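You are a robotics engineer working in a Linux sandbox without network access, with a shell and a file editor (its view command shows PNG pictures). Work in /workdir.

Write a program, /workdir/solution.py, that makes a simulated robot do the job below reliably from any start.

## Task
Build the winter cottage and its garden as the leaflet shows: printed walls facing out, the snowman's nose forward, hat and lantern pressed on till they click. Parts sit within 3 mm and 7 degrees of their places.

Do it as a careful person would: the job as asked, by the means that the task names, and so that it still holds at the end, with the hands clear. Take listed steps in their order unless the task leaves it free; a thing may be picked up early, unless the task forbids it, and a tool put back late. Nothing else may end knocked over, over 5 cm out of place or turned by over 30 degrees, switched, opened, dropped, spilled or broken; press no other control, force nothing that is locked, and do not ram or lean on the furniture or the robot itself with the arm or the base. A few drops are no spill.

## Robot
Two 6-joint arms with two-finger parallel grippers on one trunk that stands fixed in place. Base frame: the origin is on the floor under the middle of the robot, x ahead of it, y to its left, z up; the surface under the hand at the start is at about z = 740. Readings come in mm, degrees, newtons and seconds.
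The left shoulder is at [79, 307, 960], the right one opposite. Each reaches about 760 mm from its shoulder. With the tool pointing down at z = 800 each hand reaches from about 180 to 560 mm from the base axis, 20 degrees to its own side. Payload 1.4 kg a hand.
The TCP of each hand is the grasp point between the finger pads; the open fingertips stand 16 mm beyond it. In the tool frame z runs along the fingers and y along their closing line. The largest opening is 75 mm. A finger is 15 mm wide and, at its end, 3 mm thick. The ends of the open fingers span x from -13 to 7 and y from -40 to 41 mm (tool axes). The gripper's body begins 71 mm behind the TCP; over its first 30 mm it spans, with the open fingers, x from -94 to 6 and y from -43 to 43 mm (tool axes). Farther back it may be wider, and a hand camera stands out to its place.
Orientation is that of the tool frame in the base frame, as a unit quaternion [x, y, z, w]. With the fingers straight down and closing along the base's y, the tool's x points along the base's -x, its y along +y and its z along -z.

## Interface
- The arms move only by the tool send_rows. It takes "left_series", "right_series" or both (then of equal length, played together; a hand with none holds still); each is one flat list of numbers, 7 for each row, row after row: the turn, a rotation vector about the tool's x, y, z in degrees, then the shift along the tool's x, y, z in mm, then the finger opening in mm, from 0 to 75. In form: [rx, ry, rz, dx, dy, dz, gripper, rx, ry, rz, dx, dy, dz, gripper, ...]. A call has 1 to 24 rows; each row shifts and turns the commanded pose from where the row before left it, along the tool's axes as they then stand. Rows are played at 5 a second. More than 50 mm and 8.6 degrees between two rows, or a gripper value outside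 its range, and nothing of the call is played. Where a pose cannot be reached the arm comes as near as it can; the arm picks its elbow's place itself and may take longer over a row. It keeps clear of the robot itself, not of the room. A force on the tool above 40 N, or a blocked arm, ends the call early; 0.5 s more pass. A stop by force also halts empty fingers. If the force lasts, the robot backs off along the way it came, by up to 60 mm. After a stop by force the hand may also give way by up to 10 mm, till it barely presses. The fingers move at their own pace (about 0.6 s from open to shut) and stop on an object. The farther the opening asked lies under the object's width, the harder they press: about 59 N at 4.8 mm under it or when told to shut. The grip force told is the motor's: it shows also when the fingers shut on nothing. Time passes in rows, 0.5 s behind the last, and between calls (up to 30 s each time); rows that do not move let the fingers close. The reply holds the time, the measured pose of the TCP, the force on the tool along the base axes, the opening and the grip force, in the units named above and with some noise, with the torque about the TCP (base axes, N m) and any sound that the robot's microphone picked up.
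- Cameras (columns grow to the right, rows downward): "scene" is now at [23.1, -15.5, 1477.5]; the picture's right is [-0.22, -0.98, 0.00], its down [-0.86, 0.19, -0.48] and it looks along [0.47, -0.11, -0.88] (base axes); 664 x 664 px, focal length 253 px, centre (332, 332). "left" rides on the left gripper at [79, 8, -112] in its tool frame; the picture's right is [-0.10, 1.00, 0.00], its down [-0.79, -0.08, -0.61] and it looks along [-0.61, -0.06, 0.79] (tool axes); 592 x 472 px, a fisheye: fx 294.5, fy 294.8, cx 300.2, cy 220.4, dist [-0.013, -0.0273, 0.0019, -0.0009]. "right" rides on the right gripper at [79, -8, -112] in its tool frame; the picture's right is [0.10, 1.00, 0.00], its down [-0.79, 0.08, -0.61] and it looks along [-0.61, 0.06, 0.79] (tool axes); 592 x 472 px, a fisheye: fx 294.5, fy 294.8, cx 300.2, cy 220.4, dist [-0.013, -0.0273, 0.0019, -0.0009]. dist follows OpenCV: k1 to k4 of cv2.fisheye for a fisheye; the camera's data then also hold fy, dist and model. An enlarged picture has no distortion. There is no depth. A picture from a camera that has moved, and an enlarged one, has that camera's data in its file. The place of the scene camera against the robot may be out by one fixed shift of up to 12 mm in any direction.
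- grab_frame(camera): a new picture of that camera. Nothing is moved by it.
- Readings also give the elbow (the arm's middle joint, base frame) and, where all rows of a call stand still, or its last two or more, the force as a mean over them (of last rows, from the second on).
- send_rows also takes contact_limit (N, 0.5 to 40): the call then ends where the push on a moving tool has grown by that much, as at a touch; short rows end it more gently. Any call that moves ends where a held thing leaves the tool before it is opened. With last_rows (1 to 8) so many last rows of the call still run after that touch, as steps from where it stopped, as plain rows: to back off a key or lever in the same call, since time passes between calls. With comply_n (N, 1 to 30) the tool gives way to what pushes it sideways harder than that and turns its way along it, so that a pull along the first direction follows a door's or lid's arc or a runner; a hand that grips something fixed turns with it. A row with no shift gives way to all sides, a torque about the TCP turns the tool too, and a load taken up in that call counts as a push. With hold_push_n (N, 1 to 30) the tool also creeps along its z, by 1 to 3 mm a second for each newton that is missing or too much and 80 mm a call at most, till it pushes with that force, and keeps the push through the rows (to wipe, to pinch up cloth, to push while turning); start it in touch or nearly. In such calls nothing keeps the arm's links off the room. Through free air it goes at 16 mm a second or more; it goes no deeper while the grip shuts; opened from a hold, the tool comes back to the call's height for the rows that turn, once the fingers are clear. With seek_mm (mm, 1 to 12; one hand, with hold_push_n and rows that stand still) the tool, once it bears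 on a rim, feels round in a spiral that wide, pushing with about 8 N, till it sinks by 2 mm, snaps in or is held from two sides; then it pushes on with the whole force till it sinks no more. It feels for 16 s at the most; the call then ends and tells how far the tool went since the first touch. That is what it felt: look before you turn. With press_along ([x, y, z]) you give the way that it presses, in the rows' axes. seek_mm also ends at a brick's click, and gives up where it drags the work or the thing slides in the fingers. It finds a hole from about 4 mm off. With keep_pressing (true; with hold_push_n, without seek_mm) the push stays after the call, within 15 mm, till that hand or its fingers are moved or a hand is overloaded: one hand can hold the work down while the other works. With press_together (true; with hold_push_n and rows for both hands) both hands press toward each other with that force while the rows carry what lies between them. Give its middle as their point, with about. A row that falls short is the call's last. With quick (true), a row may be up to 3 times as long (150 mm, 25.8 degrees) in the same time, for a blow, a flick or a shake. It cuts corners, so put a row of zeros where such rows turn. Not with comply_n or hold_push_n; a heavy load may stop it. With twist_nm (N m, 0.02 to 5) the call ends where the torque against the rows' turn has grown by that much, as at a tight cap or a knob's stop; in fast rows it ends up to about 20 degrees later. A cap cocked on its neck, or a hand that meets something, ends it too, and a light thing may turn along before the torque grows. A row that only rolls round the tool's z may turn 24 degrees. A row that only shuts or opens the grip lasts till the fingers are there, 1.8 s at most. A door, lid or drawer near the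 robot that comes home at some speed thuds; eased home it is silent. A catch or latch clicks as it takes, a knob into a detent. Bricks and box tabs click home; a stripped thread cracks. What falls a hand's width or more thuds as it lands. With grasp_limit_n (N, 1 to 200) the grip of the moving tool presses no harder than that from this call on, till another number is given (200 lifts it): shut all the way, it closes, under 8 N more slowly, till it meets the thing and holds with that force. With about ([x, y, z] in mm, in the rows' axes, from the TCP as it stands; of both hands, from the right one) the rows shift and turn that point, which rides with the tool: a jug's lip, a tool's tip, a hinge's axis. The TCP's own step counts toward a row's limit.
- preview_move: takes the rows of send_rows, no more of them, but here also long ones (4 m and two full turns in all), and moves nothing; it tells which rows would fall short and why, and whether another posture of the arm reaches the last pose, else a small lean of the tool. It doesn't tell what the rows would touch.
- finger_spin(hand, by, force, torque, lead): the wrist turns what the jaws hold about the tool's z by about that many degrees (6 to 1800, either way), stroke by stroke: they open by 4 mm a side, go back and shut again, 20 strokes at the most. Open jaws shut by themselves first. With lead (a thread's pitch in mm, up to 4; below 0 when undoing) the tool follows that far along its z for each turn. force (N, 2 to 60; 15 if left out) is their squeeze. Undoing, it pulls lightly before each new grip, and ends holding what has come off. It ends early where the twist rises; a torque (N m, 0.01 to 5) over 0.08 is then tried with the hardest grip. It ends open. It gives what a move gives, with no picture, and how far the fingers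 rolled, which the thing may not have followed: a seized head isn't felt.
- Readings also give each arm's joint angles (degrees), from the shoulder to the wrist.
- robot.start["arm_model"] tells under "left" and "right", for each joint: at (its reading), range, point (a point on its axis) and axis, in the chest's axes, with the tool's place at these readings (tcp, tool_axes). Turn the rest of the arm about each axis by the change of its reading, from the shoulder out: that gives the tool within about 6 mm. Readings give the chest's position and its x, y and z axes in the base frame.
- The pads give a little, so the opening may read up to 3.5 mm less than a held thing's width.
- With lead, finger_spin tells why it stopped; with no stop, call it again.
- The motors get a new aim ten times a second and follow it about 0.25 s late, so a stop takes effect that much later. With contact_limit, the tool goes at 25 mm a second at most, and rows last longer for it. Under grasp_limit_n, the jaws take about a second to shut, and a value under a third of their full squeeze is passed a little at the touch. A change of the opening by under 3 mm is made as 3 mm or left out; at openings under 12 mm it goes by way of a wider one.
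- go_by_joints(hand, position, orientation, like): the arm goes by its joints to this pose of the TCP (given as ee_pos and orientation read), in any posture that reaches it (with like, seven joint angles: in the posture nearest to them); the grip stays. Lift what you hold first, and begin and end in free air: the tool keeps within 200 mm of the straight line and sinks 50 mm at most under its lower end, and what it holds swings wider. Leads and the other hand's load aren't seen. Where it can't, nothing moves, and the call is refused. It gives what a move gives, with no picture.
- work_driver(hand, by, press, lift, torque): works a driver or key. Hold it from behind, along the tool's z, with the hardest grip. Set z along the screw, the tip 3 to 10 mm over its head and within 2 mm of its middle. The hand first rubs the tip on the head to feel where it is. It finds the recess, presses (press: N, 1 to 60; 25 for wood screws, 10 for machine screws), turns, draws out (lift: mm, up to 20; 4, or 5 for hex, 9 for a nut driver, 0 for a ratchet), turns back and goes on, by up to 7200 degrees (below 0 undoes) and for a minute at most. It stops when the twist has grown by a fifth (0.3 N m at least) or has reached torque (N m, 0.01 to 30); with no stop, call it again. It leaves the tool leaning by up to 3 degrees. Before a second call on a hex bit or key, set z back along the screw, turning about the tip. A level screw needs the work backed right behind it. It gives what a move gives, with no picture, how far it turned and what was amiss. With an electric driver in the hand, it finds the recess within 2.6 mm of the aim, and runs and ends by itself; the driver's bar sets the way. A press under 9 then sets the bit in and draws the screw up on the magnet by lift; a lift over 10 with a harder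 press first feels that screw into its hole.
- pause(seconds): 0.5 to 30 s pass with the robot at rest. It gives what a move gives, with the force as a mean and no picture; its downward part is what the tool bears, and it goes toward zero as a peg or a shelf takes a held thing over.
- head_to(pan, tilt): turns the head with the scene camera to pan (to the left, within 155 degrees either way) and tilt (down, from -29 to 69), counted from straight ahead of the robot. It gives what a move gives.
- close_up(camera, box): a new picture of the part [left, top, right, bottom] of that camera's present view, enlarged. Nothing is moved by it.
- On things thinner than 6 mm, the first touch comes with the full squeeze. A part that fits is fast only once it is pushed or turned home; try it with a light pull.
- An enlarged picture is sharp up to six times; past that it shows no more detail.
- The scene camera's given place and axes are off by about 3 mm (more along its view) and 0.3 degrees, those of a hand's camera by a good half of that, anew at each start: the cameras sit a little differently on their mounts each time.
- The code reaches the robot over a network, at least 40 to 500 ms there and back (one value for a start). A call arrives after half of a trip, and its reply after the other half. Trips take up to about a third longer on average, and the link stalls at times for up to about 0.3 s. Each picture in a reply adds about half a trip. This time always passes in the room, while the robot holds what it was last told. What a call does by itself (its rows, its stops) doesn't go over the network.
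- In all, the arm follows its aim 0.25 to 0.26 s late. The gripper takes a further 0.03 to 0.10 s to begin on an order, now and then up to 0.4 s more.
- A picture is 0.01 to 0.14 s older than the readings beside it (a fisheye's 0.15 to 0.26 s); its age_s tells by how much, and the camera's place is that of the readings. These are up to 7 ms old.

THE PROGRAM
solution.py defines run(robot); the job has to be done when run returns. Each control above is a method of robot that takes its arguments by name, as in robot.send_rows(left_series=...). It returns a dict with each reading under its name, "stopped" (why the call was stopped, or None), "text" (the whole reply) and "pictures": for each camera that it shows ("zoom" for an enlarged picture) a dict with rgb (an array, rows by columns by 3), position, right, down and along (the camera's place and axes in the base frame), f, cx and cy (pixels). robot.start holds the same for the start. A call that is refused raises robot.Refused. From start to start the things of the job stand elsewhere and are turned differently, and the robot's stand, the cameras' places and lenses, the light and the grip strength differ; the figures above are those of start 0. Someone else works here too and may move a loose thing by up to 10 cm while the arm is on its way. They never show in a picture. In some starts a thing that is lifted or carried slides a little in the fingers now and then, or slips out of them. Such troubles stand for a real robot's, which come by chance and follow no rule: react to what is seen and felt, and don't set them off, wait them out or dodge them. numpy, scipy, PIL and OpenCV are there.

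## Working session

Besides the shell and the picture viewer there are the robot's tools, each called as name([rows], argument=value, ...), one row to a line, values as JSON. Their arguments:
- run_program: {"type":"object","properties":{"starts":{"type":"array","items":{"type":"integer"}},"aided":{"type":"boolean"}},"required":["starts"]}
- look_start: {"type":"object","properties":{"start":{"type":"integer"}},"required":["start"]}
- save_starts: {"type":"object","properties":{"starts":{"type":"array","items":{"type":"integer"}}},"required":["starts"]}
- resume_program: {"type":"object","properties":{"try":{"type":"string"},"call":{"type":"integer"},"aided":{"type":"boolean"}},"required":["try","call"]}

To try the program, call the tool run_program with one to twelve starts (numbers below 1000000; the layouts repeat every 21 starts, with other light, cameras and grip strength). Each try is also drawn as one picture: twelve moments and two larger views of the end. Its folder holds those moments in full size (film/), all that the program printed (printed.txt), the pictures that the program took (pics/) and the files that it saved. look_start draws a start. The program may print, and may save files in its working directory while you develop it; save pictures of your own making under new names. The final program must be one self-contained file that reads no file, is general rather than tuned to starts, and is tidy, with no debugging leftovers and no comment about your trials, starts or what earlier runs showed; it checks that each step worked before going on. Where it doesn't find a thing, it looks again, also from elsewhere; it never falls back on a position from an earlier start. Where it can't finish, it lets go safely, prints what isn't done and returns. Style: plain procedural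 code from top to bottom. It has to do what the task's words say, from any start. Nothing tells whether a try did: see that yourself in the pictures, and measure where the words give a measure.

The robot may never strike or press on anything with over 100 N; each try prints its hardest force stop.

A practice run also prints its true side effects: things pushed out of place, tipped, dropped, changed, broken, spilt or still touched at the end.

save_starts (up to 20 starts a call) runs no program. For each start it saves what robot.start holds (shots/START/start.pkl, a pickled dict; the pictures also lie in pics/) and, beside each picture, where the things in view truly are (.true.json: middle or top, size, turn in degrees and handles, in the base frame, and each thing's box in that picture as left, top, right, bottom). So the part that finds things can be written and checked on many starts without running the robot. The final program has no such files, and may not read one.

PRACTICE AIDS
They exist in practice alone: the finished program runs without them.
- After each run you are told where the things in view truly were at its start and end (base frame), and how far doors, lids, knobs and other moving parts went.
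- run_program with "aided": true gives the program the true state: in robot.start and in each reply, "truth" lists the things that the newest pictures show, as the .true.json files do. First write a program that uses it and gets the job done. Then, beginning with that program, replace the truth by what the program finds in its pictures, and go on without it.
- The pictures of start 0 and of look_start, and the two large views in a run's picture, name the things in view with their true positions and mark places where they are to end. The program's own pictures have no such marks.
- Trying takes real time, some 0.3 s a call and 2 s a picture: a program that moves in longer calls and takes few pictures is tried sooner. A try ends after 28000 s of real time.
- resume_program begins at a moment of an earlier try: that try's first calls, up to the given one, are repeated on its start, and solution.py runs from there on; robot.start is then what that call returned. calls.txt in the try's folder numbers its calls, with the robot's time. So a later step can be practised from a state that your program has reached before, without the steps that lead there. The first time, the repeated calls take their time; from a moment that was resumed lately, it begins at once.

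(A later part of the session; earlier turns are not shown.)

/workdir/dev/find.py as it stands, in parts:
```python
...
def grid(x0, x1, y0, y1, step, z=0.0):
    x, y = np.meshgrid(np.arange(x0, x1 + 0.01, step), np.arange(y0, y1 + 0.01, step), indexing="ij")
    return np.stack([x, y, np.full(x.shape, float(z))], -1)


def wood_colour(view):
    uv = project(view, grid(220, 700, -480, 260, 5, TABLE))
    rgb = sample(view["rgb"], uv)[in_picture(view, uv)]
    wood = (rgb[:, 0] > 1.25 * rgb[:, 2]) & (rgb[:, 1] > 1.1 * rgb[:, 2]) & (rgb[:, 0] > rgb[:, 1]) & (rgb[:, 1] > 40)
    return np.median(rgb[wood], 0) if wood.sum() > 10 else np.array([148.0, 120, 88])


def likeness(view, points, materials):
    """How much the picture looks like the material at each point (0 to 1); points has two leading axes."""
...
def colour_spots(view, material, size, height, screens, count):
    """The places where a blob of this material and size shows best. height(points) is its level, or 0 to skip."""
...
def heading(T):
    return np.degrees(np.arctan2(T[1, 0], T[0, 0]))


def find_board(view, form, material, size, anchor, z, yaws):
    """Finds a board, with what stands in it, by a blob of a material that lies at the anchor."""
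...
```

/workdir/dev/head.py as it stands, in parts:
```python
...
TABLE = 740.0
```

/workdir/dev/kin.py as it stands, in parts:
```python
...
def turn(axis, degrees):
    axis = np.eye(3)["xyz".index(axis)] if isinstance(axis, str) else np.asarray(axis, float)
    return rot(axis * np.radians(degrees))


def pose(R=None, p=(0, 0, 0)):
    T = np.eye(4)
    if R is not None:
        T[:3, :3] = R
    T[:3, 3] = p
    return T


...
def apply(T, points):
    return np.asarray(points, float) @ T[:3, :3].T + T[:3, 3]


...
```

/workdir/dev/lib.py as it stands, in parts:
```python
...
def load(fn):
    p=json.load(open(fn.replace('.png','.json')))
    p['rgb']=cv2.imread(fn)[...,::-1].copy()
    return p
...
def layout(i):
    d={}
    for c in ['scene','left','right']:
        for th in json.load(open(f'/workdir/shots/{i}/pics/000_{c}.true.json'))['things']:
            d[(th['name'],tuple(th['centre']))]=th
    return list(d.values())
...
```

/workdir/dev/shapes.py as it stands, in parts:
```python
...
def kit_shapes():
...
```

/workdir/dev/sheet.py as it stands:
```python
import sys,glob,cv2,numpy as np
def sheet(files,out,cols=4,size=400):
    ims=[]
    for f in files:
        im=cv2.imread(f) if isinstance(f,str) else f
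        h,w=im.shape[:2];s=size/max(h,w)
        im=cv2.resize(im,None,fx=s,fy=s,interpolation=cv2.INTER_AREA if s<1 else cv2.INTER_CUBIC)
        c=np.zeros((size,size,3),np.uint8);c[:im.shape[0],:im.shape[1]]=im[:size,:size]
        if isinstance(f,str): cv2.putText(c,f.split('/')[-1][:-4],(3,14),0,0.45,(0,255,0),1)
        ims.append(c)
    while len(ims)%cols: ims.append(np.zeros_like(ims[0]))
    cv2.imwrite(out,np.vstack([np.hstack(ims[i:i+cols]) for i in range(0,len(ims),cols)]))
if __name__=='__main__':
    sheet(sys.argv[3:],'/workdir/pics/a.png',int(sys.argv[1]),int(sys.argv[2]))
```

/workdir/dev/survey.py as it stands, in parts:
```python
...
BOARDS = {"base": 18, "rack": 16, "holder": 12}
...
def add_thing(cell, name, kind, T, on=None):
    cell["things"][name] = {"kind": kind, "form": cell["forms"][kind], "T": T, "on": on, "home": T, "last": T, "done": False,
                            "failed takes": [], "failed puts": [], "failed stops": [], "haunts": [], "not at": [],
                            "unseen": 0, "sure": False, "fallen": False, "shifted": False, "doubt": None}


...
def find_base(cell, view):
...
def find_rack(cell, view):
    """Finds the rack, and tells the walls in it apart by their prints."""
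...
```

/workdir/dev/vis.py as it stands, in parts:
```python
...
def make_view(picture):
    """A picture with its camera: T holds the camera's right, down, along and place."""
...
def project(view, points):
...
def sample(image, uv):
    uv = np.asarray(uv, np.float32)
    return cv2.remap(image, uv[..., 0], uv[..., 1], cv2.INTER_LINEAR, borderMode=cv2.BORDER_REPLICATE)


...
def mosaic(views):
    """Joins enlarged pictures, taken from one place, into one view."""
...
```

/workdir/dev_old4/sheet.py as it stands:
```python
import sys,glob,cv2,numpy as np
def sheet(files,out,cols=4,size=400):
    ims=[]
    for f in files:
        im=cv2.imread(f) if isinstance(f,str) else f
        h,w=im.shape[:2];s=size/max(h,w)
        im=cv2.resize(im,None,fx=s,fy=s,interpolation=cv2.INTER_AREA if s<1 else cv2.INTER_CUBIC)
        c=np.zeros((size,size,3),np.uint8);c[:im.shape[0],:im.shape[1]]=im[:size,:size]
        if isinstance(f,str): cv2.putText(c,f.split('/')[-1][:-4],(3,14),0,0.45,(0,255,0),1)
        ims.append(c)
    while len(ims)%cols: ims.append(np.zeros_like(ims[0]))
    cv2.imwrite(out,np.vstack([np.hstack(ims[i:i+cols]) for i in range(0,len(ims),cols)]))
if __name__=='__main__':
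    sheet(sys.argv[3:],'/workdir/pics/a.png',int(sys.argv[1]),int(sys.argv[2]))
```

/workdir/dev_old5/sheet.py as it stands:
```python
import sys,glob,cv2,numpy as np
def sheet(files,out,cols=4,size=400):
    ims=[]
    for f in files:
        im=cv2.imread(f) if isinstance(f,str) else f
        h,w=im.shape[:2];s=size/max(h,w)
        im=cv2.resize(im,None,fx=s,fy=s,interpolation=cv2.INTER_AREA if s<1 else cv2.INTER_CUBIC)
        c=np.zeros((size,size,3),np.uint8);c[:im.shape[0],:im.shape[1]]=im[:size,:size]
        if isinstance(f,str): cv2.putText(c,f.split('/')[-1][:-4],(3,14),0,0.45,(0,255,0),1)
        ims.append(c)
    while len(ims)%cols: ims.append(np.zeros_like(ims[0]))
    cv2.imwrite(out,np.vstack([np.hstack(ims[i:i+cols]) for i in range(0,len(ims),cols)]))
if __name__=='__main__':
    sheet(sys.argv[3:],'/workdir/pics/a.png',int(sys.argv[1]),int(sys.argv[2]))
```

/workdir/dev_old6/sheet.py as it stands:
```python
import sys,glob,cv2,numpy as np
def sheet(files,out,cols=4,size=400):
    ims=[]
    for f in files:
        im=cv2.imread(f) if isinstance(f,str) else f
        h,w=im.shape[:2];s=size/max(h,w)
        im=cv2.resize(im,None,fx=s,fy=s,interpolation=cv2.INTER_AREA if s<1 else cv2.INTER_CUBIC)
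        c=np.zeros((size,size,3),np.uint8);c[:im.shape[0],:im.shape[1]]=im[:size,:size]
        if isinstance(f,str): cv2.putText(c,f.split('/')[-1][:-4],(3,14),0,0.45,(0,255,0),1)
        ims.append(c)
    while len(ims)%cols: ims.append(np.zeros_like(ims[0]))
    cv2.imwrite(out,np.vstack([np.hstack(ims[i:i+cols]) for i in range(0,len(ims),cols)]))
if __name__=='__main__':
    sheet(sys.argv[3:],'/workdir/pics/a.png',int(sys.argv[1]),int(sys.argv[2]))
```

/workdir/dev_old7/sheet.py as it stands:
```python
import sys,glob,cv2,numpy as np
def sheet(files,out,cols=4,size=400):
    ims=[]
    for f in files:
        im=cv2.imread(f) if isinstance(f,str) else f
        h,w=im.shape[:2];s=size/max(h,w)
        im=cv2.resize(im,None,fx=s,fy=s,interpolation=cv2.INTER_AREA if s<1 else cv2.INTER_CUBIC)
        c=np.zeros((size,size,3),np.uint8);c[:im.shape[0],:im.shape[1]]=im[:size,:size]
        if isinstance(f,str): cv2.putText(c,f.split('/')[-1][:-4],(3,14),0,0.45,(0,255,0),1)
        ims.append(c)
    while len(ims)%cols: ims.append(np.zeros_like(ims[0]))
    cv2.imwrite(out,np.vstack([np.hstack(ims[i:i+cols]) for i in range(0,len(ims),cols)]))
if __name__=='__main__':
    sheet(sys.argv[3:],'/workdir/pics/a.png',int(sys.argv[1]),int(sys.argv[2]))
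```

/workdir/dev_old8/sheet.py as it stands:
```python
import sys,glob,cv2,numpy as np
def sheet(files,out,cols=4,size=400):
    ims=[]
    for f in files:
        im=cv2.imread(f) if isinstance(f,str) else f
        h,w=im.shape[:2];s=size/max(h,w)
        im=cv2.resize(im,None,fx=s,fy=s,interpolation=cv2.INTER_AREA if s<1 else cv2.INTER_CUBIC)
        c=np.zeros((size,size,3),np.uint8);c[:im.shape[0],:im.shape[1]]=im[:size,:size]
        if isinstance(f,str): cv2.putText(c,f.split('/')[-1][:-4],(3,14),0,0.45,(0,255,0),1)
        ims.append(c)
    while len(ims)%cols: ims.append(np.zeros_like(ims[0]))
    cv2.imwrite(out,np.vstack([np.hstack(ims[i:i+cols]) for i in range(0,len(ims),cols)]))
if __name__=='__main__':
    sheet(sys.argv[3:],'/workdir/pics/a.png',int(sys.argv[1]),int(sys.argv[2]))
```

```bash
cd /workdir; ls runs/033_start126 runs/033_start126/pics; cat runs/033_start126/printed.txt | head; python3 dev/sheet.py 3 560 runs/033_start126/pics/000_scene.png runs/033_start126/pics/007_scene.png runs/033_start126/pics/01[0-3]_zoom.png
```

```text
runs/033_start126:
calls.txt
film
film.png
pics
printed.txt
solution.py

runs/033_start126/pics:
000_left.json
000_left.png
000_right.json
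000_right.png
000_scene.json
000_scene.png
007_scene.json
007_scene.png
008_zoom.json
008_zoom.png
009_zoom.json
009_zoom.png
010_zoom.json
010_zoom.png
011_zoom.json
011_zoom.png
012_zoom.json
012_zoom.png
013_zoom.json
013_zoom.png
015_scene.json
015_scene.png
016_zoom.json
016_zoom.png
017_zoom.json
017_zoom.png
018_zoom.json
018_zoom.png
019_zoom.json
019_zoom.png
020_zoom.json
020_zoom.png
021_zoom.json
021_zoom.png
023_scene.json
023_scene.png
024_zoom.json
024_zoom.png
025_zoom.json
025_zoom.png
026_zoom.json
026_zoom.png
027_zoom.json
027_zoom.png
028_zoom.json
028_zoom.png
029_zoom.json
029_zoom.png
031_scene.json
031_scene.png
032_zoom.json
032_zoom.png
033_zoom.json
033_zoom.png
034_zoom.json
034_zoom.png
035_zoom.json
035_zoom.png
036_zoom.json
036_zoom.png
037_zoom.json
037_zoom.png
not done: anything, as the base, the rack and the holder weren't all found
```

View /workdir/pics/a.png

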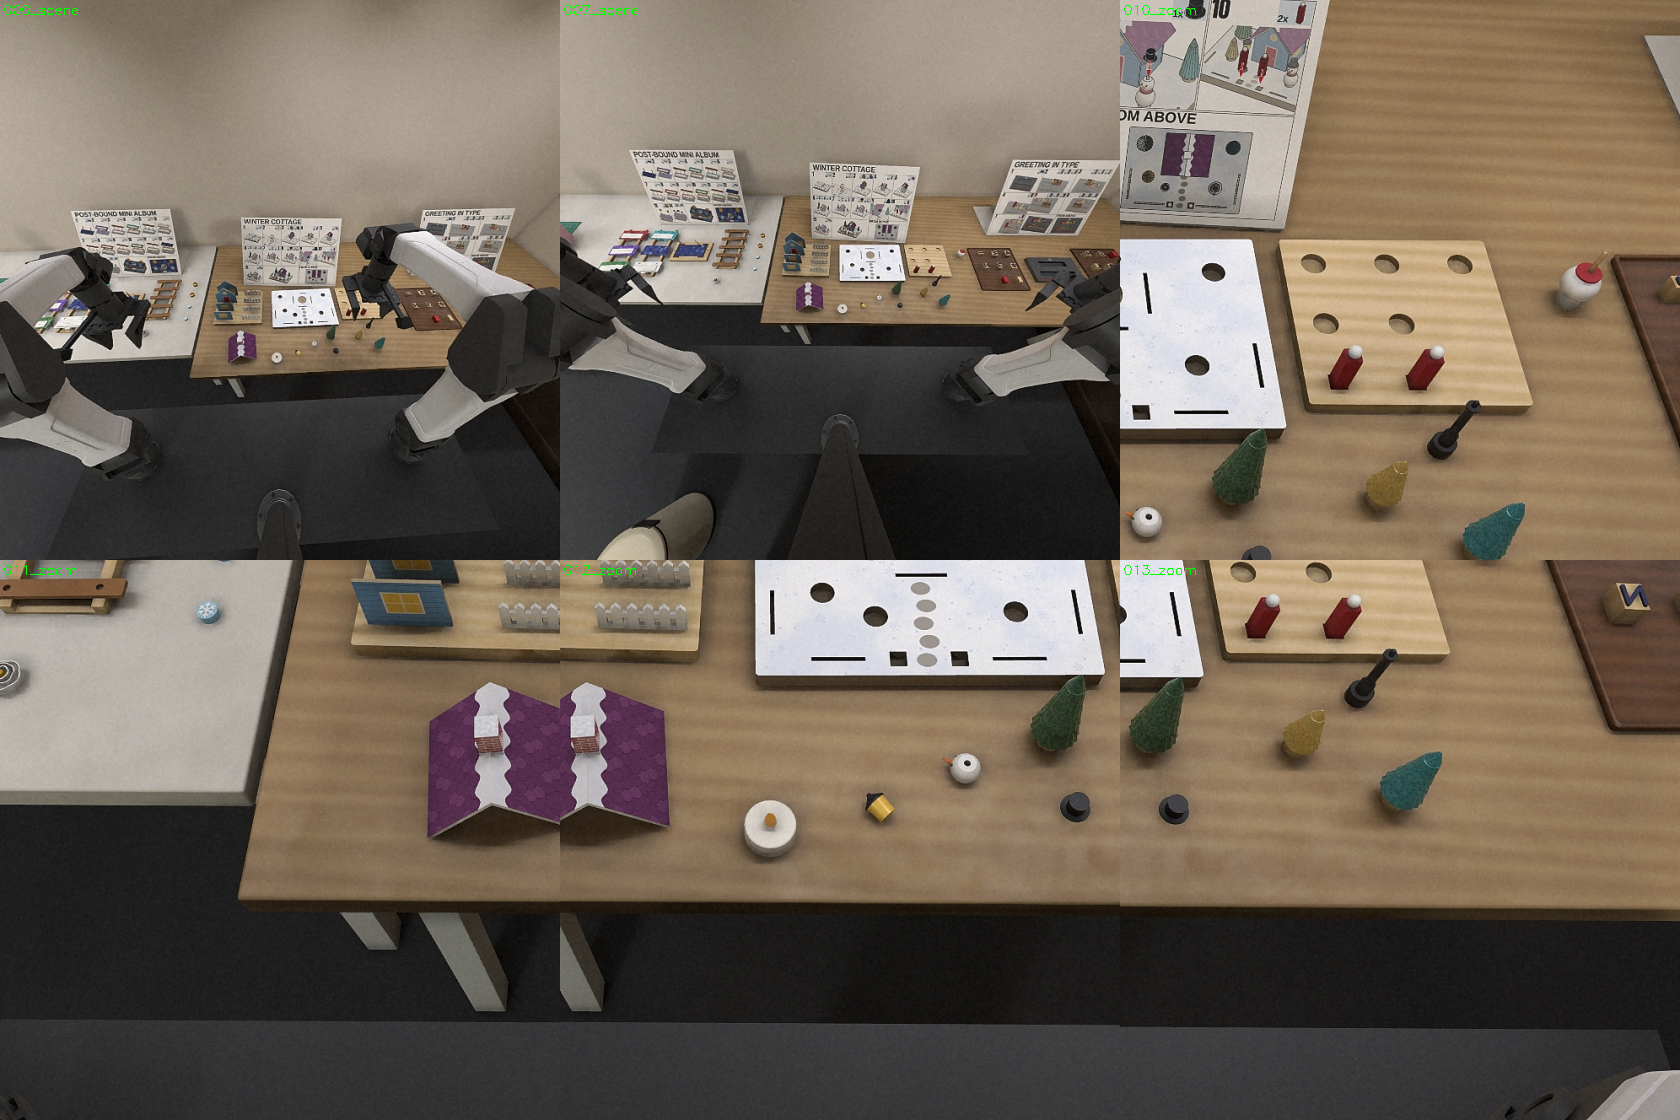

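```bash
cd /workdir/dev; cat look.py
```

```text
# ---------------------------------------------------------------- looking

LOOSENESS = {"roof": ((1, 2.5), (1.5, 1.5, 2)), "snowman head": ((0.5, 0.5), (1, 1, 10))}  # mm and degrees, in its place


def zoom_box(lens, points, least):
    uv = project(lens, points)
    half = np.clip((uv.max(0) - uv.min(0)).max() / 2, least, 200)
    middle = np.clip((uv.max(0) + uv.min(0)) / 2, half, np.array(lens["rgb"].shape[1::-1]) - half)
    return [int(n) for n in np.hstack([middle - half, middle + half])]


def hand_view(cell, arm, points=None):
    """What a hand's camera sees: all of it, or enlarged round these points."""
    hand, T = arm["hand"], camera_pose(arm)
    if points is None:
        picture = cell["robot"].grab_frame(camera=hand)["pictures"][hand]
    else:
        box = zoom_box(dict(arm["lens"], T=T), points, 50)
        picture = cell["robot"].close_up(camera=hand, box=box)["pictures"]["zoom"]
    view = dict(make_view(picture), T=T)
    if "wood" in arm:
        view["wood"] = arm["wood"]
    return view


def hand_screens(cell, arm, with_load=True):
    T = tool_pose(arm)
    screens = [(hand_shape(arm["hand"], arm["width"] + 0.5), T, 1.5), (PLATE, np.eye(4), 5)]
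    if arm["holds"] and with_load:
        thing = cell["things"][arm["holds"]]
        screens.append((thing["form"], T @ thing["grip"], 2.0))
    return screens


def around(form, T, margin):
    """Points that span a shape with a margin."""
    low, high = form["corners"].min(0) - margin, form["corners"].max(0) + margin
    return apply(T, box(*np.stack([low, high], 1).ravel()))


def move_board(cell, name, T):
    """Gives a board a new place on the table, and with it all that stands in it."""
    T = pose(turn("z", heading(T)), (T[0, 3], T[1, 3], TABLE + BOARDS[name]))
    change = T @ inv(cell["things"][name]["T"])
    for other, thing in standing(cell).items():
        if other == name or thing["on"] == name:
            thing["T"] = T if other == name else change @ thing["T"]


def board_marks(cell, name, screens):
    """The edges that show where a board is: its own, and those of the parts that wait in the rack or the holder."""
    members = [other for other, thing in standing(cell).items() if other == name or name != "base" and thing["on"] == name]
    screens = screens_of(cell, members, 1.5) + screens
    back = inv(cell["things"][name]["T"])
    members = [(cell["things"][other]["form"], back @ cell["things"][other]["T"]) for other in members]

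    def marks(view, T):
        placed = [(form, T @ P, -0.2) for form, P in members]
        return np.vstack([visible_marks(form, P, view["T"][:3, 3], screens + placed[:k] + placed[k + 1:])
                          for k, (form, P, _) in enumerate(placed)])
    return marks


def sight_board(cell, arm, views, name, pivot, tries=3):
    """Finds a board in the hand's pictures, and shares what is amiss between the board and the arm's errors.

    The later tries allow for more: that the arm is known less well, and that the board has been shifted.
    """
    board, marks, known = cell["things"][name], board_marks(cell, name, hand_screens(cell, arm)), arm["doubt"]
    loose = np.diag((0.12 * ERRORS) ** 2)
    loose[PASSING, PASSING] = 0.28 ** 2 * np.eye(6)
    plans = [(0, 0.25, 0.05), (1, 0.25, 0.05)] if name == "base" else [(0, 1.2, 0.4), (0, 6, 2)]
    for loosened, shift, angle in (([(0, 6, 2)] if board["shifted"] else plans) + [(1, 12, 3)])[:tries]:
        arm["doubt"], own = known + loosened * loose, spread((shift, shift, 0.15), (0.05, 0.05, angle))
        before = camera_doubt(arm, pivot) + own
        found = fit(views, marks, board["T"], pivot, 2 * before)
        trace_board(name, found, arm, views, marks, pivot)
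        if found["count"] < 12:
            arm["doubt"] = known
            return True
        if found["share"] > 0.55 - 0.07 * loosened and found["surprise"] < 3.2:
            break
    else:
        arm["doubt"] = known
        return False
    for last in (False, True):
        if last:
            found = fit(views, marks, board["T"], pivot, before, False)
        doubt = arm["doubt"]
        learn_errors(arm, pivot, own, found)
        arm["doubt"] = arm["doubt"] if last else doubt
        move_board(cell, name, shifted(board["T"], pivot, own @ np.linalg.solve(before, found["twist"])))
        for view in views:
            view["T"] = camera_pose(arm)
    board["shifted"] = False
    return True


def sight_boards(cell, arm, view, pivot):
    """Takes the camera's bearings from the board that a picture shows best."""
    counts = {}
    for name in BOARDS:
        marks = board_marks(cell, name, hand_screens(cell, arm))(view, cell["things"][name]["T"])
        counts[name] = in_picture(view, project(view, marks[:, :3])).sum()
    name = max(counts, key=lambda name: counts[name] * (3 if name == "base" else 1))
    if counts[name] > 70:
        sight_board(cell, arm, [view], name, pivot, 1)


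def sight_thing(cell, arm, view, name, T, doubt):
    """Fits a standing thing to a hand's picture, starting at T."""
    form = cell["things"][name]["form"]
    screens = screens_of(cell, [name]) + hand_screens(cell, arm)
    found = fit_shape([view], form, T, doubt, screens)
    found["colour"] = colour_match(view, form, found["T"], screens)[0]
    trace(name, found, [view], form, found["T"], screens)
    return found


def sight_seated(cell, arm, name, on, place, rise):
    """Fits a part to its place in a board or on a pin; it may lean, and stand too high by about so many mm.

    Returns the fit, or None if the board itself isn't where it was thought.
    """
    thing = cell["things"][name]
    if not sight_board(cell, arm, [hand_view(cell, arm)], on if on in BOARDS else "base", pose_on(cell, on, place)[:3, 3]):
        return None
    T = pose_on(cell, on, place)
    shift, angles = LOOSENESS.get(thing["kind"], ((0.4, 0.3), (2, 0.5, 0.3)) if thing["kind"] in FLAT else ((0.5, 0.5), 1))
    swing = carried(np.eye(6), T[:3, 3], middle_of(thing, T))
    close = hand_view(cell, arm, around(thing["form"], T, 9))
    turned = by_its_nose(close, T) if name == "snowman head" else None
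    T = T if turned is None else turned
    found = sight_thing(cell, arm, close, name, T, swing @ spread(shift + (rise,), angles, T[:3, :3]) @ swing.T)
    if found["share"] < 0.5 and thing["kind"] in HOLES:
        leaning = sight_thing(cell, arm, close, name, T, swing @ spread((1.5, 1.5, 3), (10, 10, 0.1)) @ swing.T)
        found = leaning if leaning["share"] > max(0.55, found["share"] + 0.15) else found
    found["shows"] = found["count"] >= 12 and (found["share"] > 0.4 or found["share"] > 0.3 and found["colour"] > 0.5)
    return found


def worth_of(found):
    return found["colour"] * (0.2 + found["share"])


def sight_loose(cell, arm, name):
    """Looks at a part that lies loose. Tells whether it is about as thought; if not, it is looked for nearby.

    One that has fallen may lean on something, so it takes two looks to know its pose.
    """
    thing, wide = cell["things"][name], hand_view(cell, arm)
    form, known = thing["form"], thing["doubt"]
    sight_boards(cell, arm, wide, middle_of(thing))
    screens = screens_of(cell, [name]) + hand_screens(cell, arm)
    if covered(screens, wide["T"][:3, 3], apply(thing["T"], form["skin"][::5, :3])).mean() > 0.75:
        say("HIDDEN", name)
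        return False
    near = match_near(wide, form, [match_near(wide, form, [thing["T"]], 9, screens)[1]], 2.4, screens)[1]
    upright = abs(near[2, 2]) > 0.999
    close = hand_view(cell, arm, around(form, near, 9))
    doubt = spread((3, 3, 0.2), (0.3, 0.3, 0.1 if thing["kind"] in ROUND and upright else 6))
    if thing["fallen"] and not upright:
        doubt = spread(4, 7) if known is None else known + spread(1, 1)
    doubt = doubt + 0.5 * camera_doubt(arm, middle_of(thing, near))
    found = max((sight_thing(cell, arm, close, name, T, doubt) for T in (near, thing["T"])), key=worth_of)
    turned = by_its_nose(close, found["T"]) if name == "snowman head" and near[2, 2] > 0.99 else found["T"]
    if turned is not None and apart(thing, turned, found["T"])[2] > 5:
        found = sight_thing(cell, arm, close, name, turned, doubt)
    if found["share"] < 0.5 or worth_of(found) < 0.3:
        score, other, on = max((find_part(cell, view, name, hand_screens(cell, arm)) for view in (close, wide)),
                               key=lambda entry: entry[0])
        say("other", name, "%.2f against %.2f" % (score, worth_of(found)), None if other is None else apart(thing, found["T"], other).round())
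        if score > max(worth_of(found) + 0.05, 0.2):
            _, shift, angle = apart(thing, found["T"], other)
            if shift < 5 and angle < 12:
                found = sight_thing(cell, arm, close, name, other, doubt)
            elif shift < 135:
                thing.update(T=other, on=on, sure=False, doubt=None)
                return False
    if found["share"] < 0.35 or worth_of(found) < (0.08 if found["share"] > 0.62 else 0.2):
        forget(thing)
        return False
    settled = upright or known is not None or not thing["fallen"]
    thing.update(T=found["T"], haunts=[], doubt=2 * found["cov"], sure=settled and (thing["sure"] or turned is not None))
    return thing["sure"]


def sight_part(cell, arm, name):
    """Looks at a part from the hand over it and corrects its place. Tells whether it is about where it was thought."""
    thing = cell["things"][name]
    if thing["on"] is None:
        return sight_loose(cell, arm, name)
    board = thing["on"]
    found = sight_seated(cell, arm, name, board, inv(cell["things"][board]["T"]) @ thing["T"], 0.4)
    if found is None:
        find_board_again(cell, board)
    elif found["shows"]:
        thing.update(T=found["T"], unseen=0)
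        return True
    else:
        thing["unseen"] += 1
        if thing["unseen"] % 3 == 0:
            forget(thing)
    return False


def sight_load(cell, arm, view, wary):
    """Fits the held part to a picture: where it was gripped, or else where it may have slid to."""
    thing, T = cell["things"][arm["holds"]], tool_pose(arm)
    screens = screens_of(cell) + hand_screens(cell, arm, False)
    pinch, start = apply(T, (0, 0, thing["pad"])), T @ thing["gripped"]
    askew = 1.5 if thing["kind"] in BALLS else 0.7
    spin = spread(0, (0, 0, 10 * (arm["holds"] == "snowman head")), start[:3, :3])
    fits = []
    for shift, angle in (((1, 0.6, 1), (askew, 1.5, askew)), ((4, 0.8, 4), (2 * askew, 8, 2 * askew))):
        found = fit([view], lambda _, now: visible_marks(thing["form"], now, view["T"][:3, 3], screens),
                    start, pinch, spread(shift, angle, T[:3, :3]) + spin)
        trace("held " + arm["holds"], found, [view], thing["form"], found["T"], screens)
        fits.append(found)
        if found["share"] > max(0.55, 0.85 * thing["showed"]) and found["surprise"] < 3 and not wary:
            break
    slid = fits[-1]["share"] > fits[0]["share"] + (0.03 if wary else 0.2)
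    if fits[slid]["share"] > 0.35:
        if slid != thing["slid"]:
            say("SLID", slid)
            thing.update(slid=slid, trim=np.zeros(3), touches=0)
        thing.update(grip=pose(None, thing["trim"]) @ inv(T) @ fits[slid]["T"], showed=fits[slid]["share"])


# ---------------------------------------------------------------- surveying and searching

def scene_views(cell):
    """The table as the head sees it with the arms out of the way: enlarged piece by piece, and whole."""
    park(cell)
    wide = make_view(cell["robot"].grab_frame(camera="scene")["pictures"]["scene"])
    tiles = []
    for x in (580, 310):
        for y in (260, -60, -380):
            box = zoom_box(wide, [(x, y, 750)], 0.25 * wide["f"])
            tiles.append(make_view(cell["robot"].close_up(camera="scene", box=box)["pictures"]["zoom"]))
    views = mosaic(tiles), wide
    for view in views:
        view["T"] = cell["level"] @ view["T"]
    return views


def survey(cell):
    """Finds the boards, the leaflet and the loose parts. The base, level on the table, sets the frame for all."""
    cell.update(things={}, level=np.eye(4))
    view, wide = scene_views(cell)
    T = find_base(cell, view)
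    if T is None:
        return False
    eye = view["T"][:3, 3]
    level = pose(turn("z", heading(T)), eye + (T[:3, 3] - eye) * (TABLE + BOARDS["base"] - eye[2]) / (T[2, 3] - eye[2]))
    cell["level"] = level @ inv(T)
    view["T"], wide["T"] = cell["level"] @ view["T"], cell["level"] @ wide["T"]
    add_thing(cell, "base", "base", level)
    if not (find_rack(cell, view) and find_holder(cell, view)):
        return False
    find_leaflet(cell, wide)
    for name in LOOSE:
        add_thing(cell, name, name, None)
        score, T, on = find_part(cell, view, name)
        say("survey", name, round(score, 2), on, None if T is None else T[:3, 3].round())
        if score > 0.2:
            usual = abs(T[2, 2] - np.cos(np.radians(RESTS[name][2][0][1]))) < 0.2
            cell["things"][name].update(T=T, on=on, sure=score > 0.42 and usual and name != "snowman head")
    sides = np.hstack([apply(thing["T"], thing["form"]["corners"])[:, 1]
                       for name, thing in standing(cell).items() if thing["sure"] or name not in LOOSE])
    cell["band"] = sides.min() - 25, sides.max() + 25
    cell["front"] = find_front(view, cell["band"])
    return True


def viewpoints(cell, arm, point, distances, offsets=((0, 0),)):
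    """Tool poses from which a hand's camera sees a point, with room under the hand, and their costs."""
    bearing = np.degrees(np.arctan2(point[1] - 300 * SIDE[arm["hand"]], point[0] - 60))
    poses = np.array([pose(R, point - far * R @ (-0.3, 0, 0.95) + turn("z", bearing) @ (ahead, aside, 0))
                      for spin in range(-120, 121, 30) for lean in (-15, 0, 15, 30) for roll in (-25, 0, 25)
                      for R in [turn("z", bearing + spin) @ turn("y", -lean) @ turn("x", roll) @ DOWN]
                      for far in distances for ahead, aside in offsets])
    return poses, pose_costs(arm, lifted(poses, -25), 75, room_maps(cell)) + strain(arm, lifted(poses, 10))


def calibrate(cell, arm):
    """Looks at the base from several postures, to learn how the arm's links stand off their motors."""
    base, used = cell["things"]["base"]["T"][:3, 3], np.zeros((0, 6))
    offsets = [(ahead, aside) for ahead in (-110, -40, 40) for aside in (-70, 70)]
    park(cell, arm)
    for k in range(5):
        poses, costs = viewpoints(cell, arm, base + (0, 0, 10), (140, 190), offsets)
        joints = inverse(arm["hand"], poses) / (15, 15, 20, 20, 20, 45)
        worth = -costs if k == 0 else np.linalg.norm(joints[:, None] - used, axis=2).min(1) - 0.25 * costs
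        used = np.vstack([used, joints[worth.argmax()]])
        travel(cell, arm, poses[worth.argmax()], 75)
        view = hand_view(cell, arm)
        if sight_board(cell, arm, [view], "base", base) and "wood" not in arm:
            arm["wood"] = wood_colour(view)


def look_at(cell, points, distances, eyes):
    """Takes a hand to where its camera sees these points best, away from the places in eyes. Returns the arm or None."""
    screens, choices = screens_of(cell, (), -0.3), []
    for arm in cell["arms"].values():
        poses, costs = viewpoints(cell, arm, points.mean(0), distances)
        for k in np.argsort(costs)[:120:2]:
            eye = (poses[k] @ arm["seat"])[:3, 3]
            unseen = covered(screens, eye, points) | at_trunk(np.linspace(points, eye, 20, axis=1), 3, True)
            again = sum(np.exp(-(np.linalg.norm(eye - other) / 90) ** 2) for other in eyes)
            way = np.linalg.norm(eye - points.mean(0)) / 60 + np.linalg.norm(eye - camera_pose(arm)[:3, 3]) / 400
            choices.append((0.4 * costs[k] + 12 * unseen.mean() + 8 * again + way, arm, poses[k]))
    cost, arm, T = min(choices, key=lambda choice: choice[0])
    if not np.isfinite(cost):
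        return None
    park(cell, arm)
    eyes.append((T @ arm["seat"])[:3, 3])
    return arm if travel(cell, arm, T, 75) else None


def look_at_part(cell, name, eyes):
    thing = cell["things"][name]
    marks = thing["form"]["marks"][:, :3]
    return look_at(cell, apply(thing["T"], marks[::1 + len(marks) // 60]), (70, 110, 160), eyes)


def confirm(cell, name):
    """Looks at a part from close by, and again where it then seems to be. Tells whether its place is known."""
    thing, eyes = cell["things"][name], []
    for _ in range(4):
        arm = None if thing["T"] is None else look_at_part(cell, name, eyes)
        if arm and sight_part(cell, arm, name):
            side = middle_of(thing)[1]
            cell["band"] = min(cell["band"][0], side - 45), max(cell["band"][1], side + 45)
            return True
    if thing["T"] is not None:
        forget(thing)
    return False


def search(cell, name):
    """Looks for a part: where it may have stuck, from the head, then by the hands from place to place."""
    thing = cell["things"][name]
    while thing["haunts"]:
        on, place = thing["haunts"].pop()
        thing.update(T=pose_on(cell, on, place), on=on if on in BOARDS else "base", unseen=1)
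        if confirm(cell, name):
            return True
    last = (cell["front"], 0, TABLE) if thing["last"] is None else middle_of(thing, thing["last"]) * (1, 1, 0) + (0, 0, TABLE)
    places = grid(cell["front"] + 10, 700, cell["band"][0] + 70, cell["band"][1], 170, TABLE).reshape(-1, 3)
    for place in [None, last] + sorted(places, key=lambda p: np.linalg.norm((p - last) * (2, 1, 1))):
        if place is None:
            view, screens = scene_views(cell)[0], []
        else:
            arm = look_at(cell, ring(55, TABLE + 25, 12, place[:2]), (130, 180), [])
            if arm is None:
                continue
            view, screens = hand_view(cell, arm), hand_screens(cell, arm)
            sight_boards(cell, arm, view, np.array(place))
        score, T, on = find_part(cell, view, name, screens)
        say("search", name, place, round(score, 2), T if T is None else T[:3, 3], on)
        if score > 0.16:
            thing.update(T=T, on=on, sure=False, doubt=None)
            if confirm(cell, name):
                return True
    return False


def find_board_again(cell, name):
    """Looks from the head for a board that isn't where it was thought. Tells whether it was found."""
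    view, marks = scene_views(cell)[0], board_marks(cell, name, [])
    for angle in (0, 22, -22):
        T = cell["things"][name]["T"] @ pose(turn("z", angle))
        fits = [fit([view], marks, pose(None, shift) @ T, T[:3, 3] + shift, spread((22, 22, 0.3), (0.1, 0.1, 9)))
                for shift in grid(-90, 90, -90, 90, 45).reshape(-1, 3)]
        T = max(fits, key=lambda found: found["share"])["T"]
        found = fit([view], marks, T, T[:3, 3], spread((3, 3, 0.3), (0.1, 0.1, 1.5)))
        say("search", name, round(found["share"], 2), (found["T"] - cell["things"][name]["T"])[:3, 3])
        if found["share"] > 0.5:
            move_board(cell, name, found["T"])
            return True
    cell["mishaps"] += 2
    return False
```

```bash
cd /workdir; cat > /tmp/sv2.py <<'EOF'
exec(open('/workdir/dev/lib.py').read())
def say(*a): pass
FORMS=kit_shapes()
import time,re
def folders():
    out={}
    for d in sorted(glob.glob('/workdir/runs/*_start*')):
        if os.path.exists(d+'/pics/007_scene.png') and os.path.exists(d+'/pics/013_zoom.png') and os.path.exists(d+'/pics/008_zoom.png'):
            out[int(d.split('start')[1].split('_')[0])]=d
    return out
def views_of(d,k=7):
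    return mosaic([make_view(load(d+'/pics/%03d_zoom.png'%i)) for i in range(k+1,k+7)]),make_view(load(d+'/pics/%03d_scene.png'%k))
EOF
cat > /tmp/t1.py <<'EOF'
exec(open('/tmp/sv2.py').read())
F=folders(); print(len(F),sorted(F))
for k in (7,15,23,31):
    view,wide=views_of(F[126],k)
    cell={'forms':FORMS,'things':{}}
    form=FORMS['base']
    print('wood',wood_colour(view))
    print(colour_spots(view,'snow',150,lambda _:758,(),8))
    score,T=find_board(view, form, "snow", 150, (0, 0, 0), TABLE + BOARDS["base"], range(0, 360, 10))
    print(score,T[:3,3],heading(T))
    T=find_base(cell,view); print(None if T is None else (T[:3,3],heading(T)))
    if T is not None:
        add_thing(cell,'base','base',T)
        print(find_rack(cell,view),list(cell['things']))
        print(cell['things']['rack']['T'][:3,3],heading(cell['things']['rack']['T']))
        print(colour_spots(view,'blue',100,lambda _:756+35,(),8))
EOF
time python3 /tmp/t1.py; python3 - <<'EOF'
import json
for t in json.load(open('/workdir/shots/0/pics/000_scene.true.json'))['things']: print(t)
EOF
```

```text
21 [0, 3, 8, 9, 11, 13, 27, 29, 32, 39, 42, 44, 45, 102, 105, 106, 108, 114, 116, 126, 127]
wood [143.16 117.82  89.76]
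[[ 510. -190.  758.]
 [ 510.  -70.  758.]
 [ 420.  440.  758.]
 [ 780. -160.  758.]
 [ 750.  350.  758.]
 [ 780.   20.  758.]]
0.5927533100430326 [ 577.5 -115.   758. ] 117.0
None
wood [143.07 118.12  89.84]
[[ 510. -190.  758.]
 [ 420.  440.  758.]
 [ 780. -130.  758.]
 [ 780.   50.  758.]
 [ 780.  350.  758.]]
0.6462199945341396 [ 537.5 -100.   758. ] 80.0
None
wood [142.81 117.65  89.37]
[[ 510.  -70.  758.]
 [ 510. -190.  758.]
 [ 420.  440.  758.]
 [ 780. -160.  758.]
 [ 780.   20.  758.]
 [ 780.  350.  758.]
 [ 360.  110.  758.]]
0.7546477152150305 [ 585. -115.  758.] 117.0
None
wood [143.09 117.99  89.91]
[[ 510. -190.  758.]
 [ 420.  440.  758.]
 [ 780. -100.  758.]
 [ 750.  350.  758.]]
0.6500517657731559 [ 575.  -122.5  758. ] 74.0
None
{'name': 'snowy garden base', 'centre': [529.0, -127.0, 749.0], 'size': [260.0, 180.0, 18.0], 'yaw': -89.0, 'tilt': 0, 'foot_top_z': [740.0, 758.0], 'box': [291, 273, 376, 331]}
{'name': 'door gable', 'centre': [563.0, 191.0, 800.0], 'size': [80.0, 3.0, 108.0], 'yaw': -91.0, 'tilt': 0, 'foot_top_z': [746.0, 854.0], 'box': [220, 290, 251, 309]}
{'name': 'window gable', 'centre': [603.0, 190.0, 800.0], 'size': [80.0, 3.0, 108.0], 'yaw': -91.0, 'tilt': 0, 'foot_top_z': [746.0, 854.0], 'box': [220, 280, 250, 298]}
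{'name': 'side wall', 'centre': [483.0, 193.0, 780.0], 'size': [65.0, 3.0, 66.0], 'yaw': -91.0, 'tilt': 0, 'foot_top_z': [746.0, 813.0], 'box': [223, 317, 250, 330]}
{'name': 'side wall', 'centre': [523.0, 192.0, 780.0], 'size': [65.0, 3.0, 66.0], 'yaw': -91.0, 'tilt': 0, 'foot_top_z': [746.0, 813.0], 'box': [223, 306, 249, 319]}
{'name': 'picket fence', 'centre': [481.0, 89.0, 767.0], 'size': [68.0, 3.0, 40.0], 'yaw': -91.0, 'tilt': 0, 'foot_top_z': [746.0, 787.0], 'box': [259, 316, 282, 325]}
{'name': 'picket fence', 'centre': [521.0, 88.0, 767.0], 'size': [68.0, 3.0, 40.0], 'yaw': -91.0, 'tilt': 0, 'foot_top_z': [746.0, 787.0], 'box': [259, 306, 281, 315]}
{'name': 'picket fence', 'centre': [561.0, 87.0, 767.0], 'size': [68.0, 3.0, 40.0], 'yaw': -91.0, 'tilt': 0, 'foot_top_z': [746.0, 787.0], 'box': [258, 296, 280, 305]}
{'name': 'picket fence', 'centre': [601.0, 86.0, 767.0], 'size': [68.0, 3.0, 40.0], 'yaw': -91.0, 'tilt': 0, 'foot_top_z': [746.0, 787.0], 'box': [257, 287, 279, 296]}
{'name': 'cottage roof', 'centre': [365.0, 117.0, 778.0], 'size': [102.0, 92.0, 75.0], 'yaw': 95.0, 'tilt': 0, 'foot_top_z': [740.0, 815.0], 'box': [249, 338, 287, 377]}
{'name': 'battery tea light', 'centre': [320.0, -8.0, 758.0], 'size': [36.0, 36.0, 36.0], 'yaw': -101.0, 'tilt': 0, 'foot_top_z': [740.0, 776.0], 'box': [304, 356, 316, 369]}
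{'name': 'green paper tree', 'centre': [394.0, -213.0, 788.0], 'size': [32.0, 32.0, 97.0], 'yaw': -12.0, 'tilt': 0, 'foot_top_z': [740.0, 837.0], 'box': [363, 314, 373, 332]}
{'name': 'teal paper tree', 'centre': [349.0, -382.0, 779.0], 'size': [28.0, 28.0, 79.0], 'yaw': 179.0, 'tilt': 0, 'foot_top_z': [740.0, 819.0], 'box': [417, 319, 429, 334]}
{'name': 'gold paper tree', 'centre': [389.0, -319.0, 770.0], 'size': [24.0, 24.0, 61.0], 'yaw': 101.0, 'tilt': 0, 'foot_top_z': [740.0, 801.0], 'box': [396, 315, 404, 327]}
{'name': 'snowman body', 'centre': [571.0, -509.0, 772.0], 'size': [29.0, 29.0, 64.0], 'yaw': -165.0, 'tilt': 0, 'foot_top_z': [740.0, 803.0], 'box': [427, 262, 436, 276]}
{'name': 'snowman head', 'centre': [369.0, -146.0, 749.0], 'size': [22.0, 28.0, 17.0], 'yaw': 153.0, 'tilt': 0, 'foot_top_z': [740.0, 757.0], 'box': [346, 337, 354, 343]}
real	0m6.100s
user	0m6.111s
sys	0m0.256s
```

```bash
cd /workdir; cat > /tmp/sv2.py <<'EOF'
exec(open('/workdir/dev/lib.py').read())
def say(*a): pass
FORMS=kit_shapes()
import time,re
def folders():
    out={}
    for d in sorted(glob.glob('/workdir/runs/*_start*')):
        fs=sorted(os.path.basename(f) for f in glob.glob(d+'/pics/*.png'))
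        for i,f in enumerate(fs[:20]):
            if f.endswith('scene.png') and not f.startswith('000') and len(fs)>i+6 and all(g.endswith('zoom.png') for g in fs[i+1:i+7]) and not (len(fs)>i+7 and fs[i+7].endswith('zoom.png') and int(fs[i+7][:3])==int(f[:3])+7):
                if int(f[:3])<14 and int(d.split('/')[-1][:3])>=10:
                    out[int(d.split('start')[1].split('_')[0])]=(d,int(f[:3]))
                break
    return out
def views_of(d,k=7):
    return mosaic([make_view(load(d+'/pics/%03d_zoom.png'%i)) for i in range(k+1,k+7)]),make_view(load(d+'/pics/%03d_scene.png'%k))
EOF
cat > /tmp/t1.py <<'EOF'
exec(open('/tmp/sv2.py').read())
F=folders(); print(len(F),sorted(F))
for s in sorted(F):
    view,wide=views_of(*F[s])
    b=[t for t in layout(s%21) if 'base' in t['name']] if os.path.exists('/workdir/shots/%d'%(s%21)) else []
    if not b: print(s,'no truth'); continue
    b=b[0]
    T=pose(turn('z',b['yaw']),(b['centre'][0],b['centre'][1],758))
    pts=apply(T,grid(-100,100,-60,60,10).reshape(-1,3))
    view['wood']=wood_colour(view)
    rgb=sample(view['rgb'],project(view,pts))
    tone=np.log((rgb+10)/(view['wood']+10))
    hue=np.stack([tone[..., 0] - tone[..., 1], tone[..., 2] - tone[..., 1], tone.mean(-1)], -1)
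    print(s,s%21,b['yaw'],view['wood'],np.median(rgb,0),np.median(hue,0),'%.2f'%np.median(likeness(view,pts[None],['snow'])))
EOF
time python3 /tmp/t1.py; ls shots
```

```text
66 [0, 1, 2, 3, 4, 8, 9, 10, 11, 13, 14, 15, 16, 17, 18, 19, 22, 25, 26, 27, 28, 29, 30, 31, 32, 33, 35, 36, 37, 38, 39, 40, 42, 44, 45, 46, 48, 49, 52, 56, 61, 97, 100, 101, 102, 103, 105, 106, 107, 108, 109, 110, 111, 112, 113, 114, 115, 116, 117, 118, 119, 120, 121, 122, 126, 127]
0 0 -89.0 [145.85 113.08  78.21] [[228.6  215.75 204.11]] [[-0.18  0.28  0.64]] 1.00
1 1 -87.0 [149.65 124.82  92.02] [[231.08 232.66 234.5 ]] [[-0.17  0.28  0.63]] 1.00
2 2 -95.0 [153.44 124.06  91.41] [[235.76 230.6  232.57]] [[-0.17  0.28  0.62]] 1.00
3 3 -97.0 [158.72 125.6   90.25] [[239.95 230.26 227.63]] [[-0.18  0.29  0.61]] 1.00
4 4 -90.0 [142.35 118.34  85.71] [[218.53 220.79 221.66]] [[-0.18  0.29  0.63]] 1.00
8 8 -98.0 [144.38 118.77  88.08] [[222.51 221.74 225.45]] [[-0.18  0.28  0.62]] 1.00
9 9 -89.0 [146.74 119.51  86.36] [[228.6  226.79 224.59]] [[-0.18  0.28  0.64]] 1.00
10 10 -90.0 [134.72 106.45  74.43] [[209.55 202.32 197.38]] [[-0.18  0.3   0.64]] 1.00
11 11 -85.0 [134.07 108.59  76.3 ] [[210.68 208.04 202.82]] [[-0.18  0.29  0.65]] 1.00
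13 13 -90.0 [150.34 121.87  88.68] [[232.43 228.77 228.41]] [[-0.18  0.29  0.63]] 1.00
14 14 -90.0 [154.21 125.91  93.32] [[235.84 234.1  236.64]] [[-0.18  0.28  0.62]] 1.00
15 15 -92.0 [143.75 117.65  84.34] [[219.04 217.82 215.93]] [[-0.18  0.29  0.62]] 1.00
16 16 -91.0 [148.2  124.32  91.19] [[228.07 229.54 231.14]] [[-0.17  0.29  0.62]] 1.00
17 17 -94.0 [159.41 135.72 100.94] [[240.72 245.31 249.72]] [[-0.17  0.29  0.6 ]] 1.00
18 18 -94.0 [134.27 109.9   78.6 ] [[212.26 211.22 208.72]] [[-0.18  0.29  0.65]] 1.00
19 19 -89.0 [158.47 136.9  100.74] [[240.84 249.11 252.73]] [[-0.17  0.29  0.61]] 1.00
22 1 -87.0 [167.57 135.24  95.23] [[253.22 247.31 239.74]] [[-0.18  0.29  0.61]] 1.00
25 4 -90.0 [159.86 127.16  85.31] [[240.47 231.95 218.12]] [[-0.18  0.3   0.61]] 1.00
26 5 -92.0 [161.53 136.71 100.65] [[244.07 247.3  249.48]] [[-0.17  0.29  0.6 ]] 1.00
27 6 3.0 [157.98 132.2   94.42] [[229.82 231.29 224.83]] [[-0.17  0.28  0.57]] 1.00
28 7 -93.0 [157.25 130.38  95.7 ] [[237.1  236.89 241.67]] [[-0.17  0.3   0.61]] 1.00
29 8 -98.0 [157.27 129.7   95.23] [[237.98 235.52 237.92]] [[-0.17  0.29  0.6 ]] 1.00
30 9 -89.0 [151.9  123.78  91.04] [[236.69 233.46 234.36]] [[-0.17  0.28  0.64]] 1.00
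31 10 -90.0 [137.94 124.59  95.78] [[213.76 232.63 246.41]] [[-0.17  0.29  0.63]] 1.00
32 11 -85.0 [141.29 117.32  84.98] [[220.08 222.04 220.06]] [[-0.18  0.28  0.64]] 1.00
33 12 -87.0 [141.9  115.95  85.68] [[221.05 218.74 220.85]] [[-0.17  0.28  0.63]] 1.00
35 14 -90.0 [180.16 144.57 101.48] [[254.84 254.79 254.35]] [[-0.21  0.33  0.58]] 0.98
36 15 -92.0 [151.4  118.1   83.64] [[234.58 221.57 215.24]] [[-0.17  0.28  0.63]] 1.00
37 16 -91.0 [148.3  120.45  84.91] [[226.56 222.14 216.42]] [[-0.17  0.29  0.62]] 1.00
38 17 -94.0 [148.11 126.3   95.6 ] [[228.02 232.73 237.95]] [[-0.16  0.27  0.61]] 1.00
39 18 -94.0 [133.03 114.26  85.4 ] [[205.88 212.88 218.7 ]] [[-0.17  0.29  0.62]] 1.00
40 19 -89.0 [152.59 127.12  94.54] [[230.76 231.95 236.38]] [[-0.17  0.29  0.61]] 1.00
42 0 -89.0 [145.5  121.    92.44] [[226.27 227.15 235.18]] [[-0.17  0.27  0.63]] 1.00
44 2 -95.0 [143.64 113.13  78.24] [[220.43 211.2  202.83]] [[-0.18  0.29  0.62]] 1.00
45 3 -97.0 [159.28 134.92  98.29] [[238.86 243.1  245.1 ]] [[-0.17  0.3   0.6 ]] 1.00
46 4 -90.0 [149.44 122.26  85.86] [[226.89 224.9  222.16]] [[-0.18  0.31  0.62]] 1.00
48 6 3.0 [152.98 127.43  93.76] [[223.12 221.91 221.87]] [[-0.16  0.28  0.56]] 1.00
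49 7 -93.0 [136.83 111.62  79.68] [[210.59 209.76 209.54]] [[-0.18  0.3   0.63]] 1.00
52 10 -90.0 [136.81 112.42  79.6 ] [[213.62 213.72 211.64]] [[-0.18  0.3   0.64]] 1.00
56 14 -90.0 [146.48 118.13  82.93] [[225.19 220.32 213.36]] [[-0.18  0.29  0.62]] 1.00
61 19 -89.0 [147.8  125.29  90.83] [[224.88 230.49 231.89]] [[-0.17  0.3   0.62]] 1.00
97 13 -90.0 [145.16 121.07  89.13] [[223.44 225.1  225.73]] [[-0.17  0.28  0.62]] 1.00
100 16 -91.0 [140.31 120.41  90.23] [[211.53 216.91 220.97]] [[-0.16  0.28  0.59]] 1.00
101 17 -94.0 [142.91 123.51  95.69] [[220.24 229.17 239.78]] [[-0.17  0.27  0.62]] 1.00
102 18 -94.0 [149.6  120.42  85.53] [[228.79 222.18 218.64]] [[-0.17  0.29  0.62]] 1.00
103 19 -89.0 [172.2  142.3  103.82] [[254.56 254.57 254.74]] [[-0.18  0.29  0.59]] 1.00
105 0 -89.0 [157.84 126.42  89.61] [[246.43 238.3  230.95]] [[-0.17  0.28  0.64]] 1.00
106 1 -87.0 [143.83 119.2   85.94] [[220.72 221.94 220.2 ]] [[-0.18  0.29  0.62]] 1.00
107 2 -95.0 [148.95 124.86  93.32] [[233.25 236.75 241.06]] [[-0.18  0.28  0.64]] 1.00
108 3 -97.0 [146.23 123.06  91.5 ] [[220.79 224.02 229.66]] [[-0.17  0.29  0.6 ]] 1.00
109 4 -90.0 [145.39 118.91  86.89] [[221.56 220.35 222.71]] [[-0.18  0.3   0.62]] 1.00
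110 5 -92.0 [156.45 129.75  95.7 ] [[239.76 237.35 238.34]] [[-0.16  0.28  0.61]] 1.00
111 6 3.0 [165.35 137.78 100.78] [[241.59 241.62 241.73]] [[-0.17  0.29  0.57]] 1.00
112 7 -93.0 [147.63 119.02  84.11] [[227.54 224.14 220.27]] [[-0.18  0.3   0.63]] 1.00
113 8 -98.0 [136.27 118.52  89.61] [[211.62 221.86 229.35]] [[-0.17  0.28  0.63]] 1.00
114 9 -89.0 [166.16 137.65  95.45] [[254.36 254.43 248.33]] [[-0.18  0.31  0.63]] 1.00
115 10 -90.0 [152.11 123.57  88.93] [[236.   233.76 232.57]] [[-0.18  0.29  0.64]] 1.00
116 11 -85.0 [140.36 113.07  79.45] [[217.04 212.94 206.76]] [[-0.18  0.29  0.63]] 1.00
117 12 -87.0 [135.88 112.8   81.37] [[213.13 215.66 213.59]] [[-0.18  0.28  0.64]] 1.00
118 13 -90.0 [143.86 119.01  85.54] [[223.15 223.47 220.71]] [[-0.17  0.29  0.63]] 1.00
119 14 -90.0 [136.03 108.88  77.24] [[210.49 205.26 201.19]] [[-0.18  0.29  0.63]] 1.00
120 15 -92.0 [146.64 119.84  83.  ] [[224.61 222.92 213.89]] [[-0.18  0.29  0.62]] 1.00
121 16 -91.0 [165.89 137.35 100.1 ] [[250.27 249.37 248.46]] [[-0.17  0.29  0.61]] 1.00
122 17 -94.0 [142.07 118.96  88.09] [[219.53 222.43 224.38]] [[-0.17  0.28  0.63]] 1.00
126 0 -89.0 [143.16 117.82  89.76] [[223.85 223.69 230.13]] [[-0.18  0.27  0.64]] 1.00
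127 1 -87.0 [156.34 124.27  89.45] [[238.55 229.88 228.66]] [[-0.18  0.29  0.62]] 1.00
0
1
10
11
12
13
14
15
16
17
18
19
2
3
4
5
6
7
8
9
real	0m13.066s
user	0m13.895s
sys	0m0.491s
```

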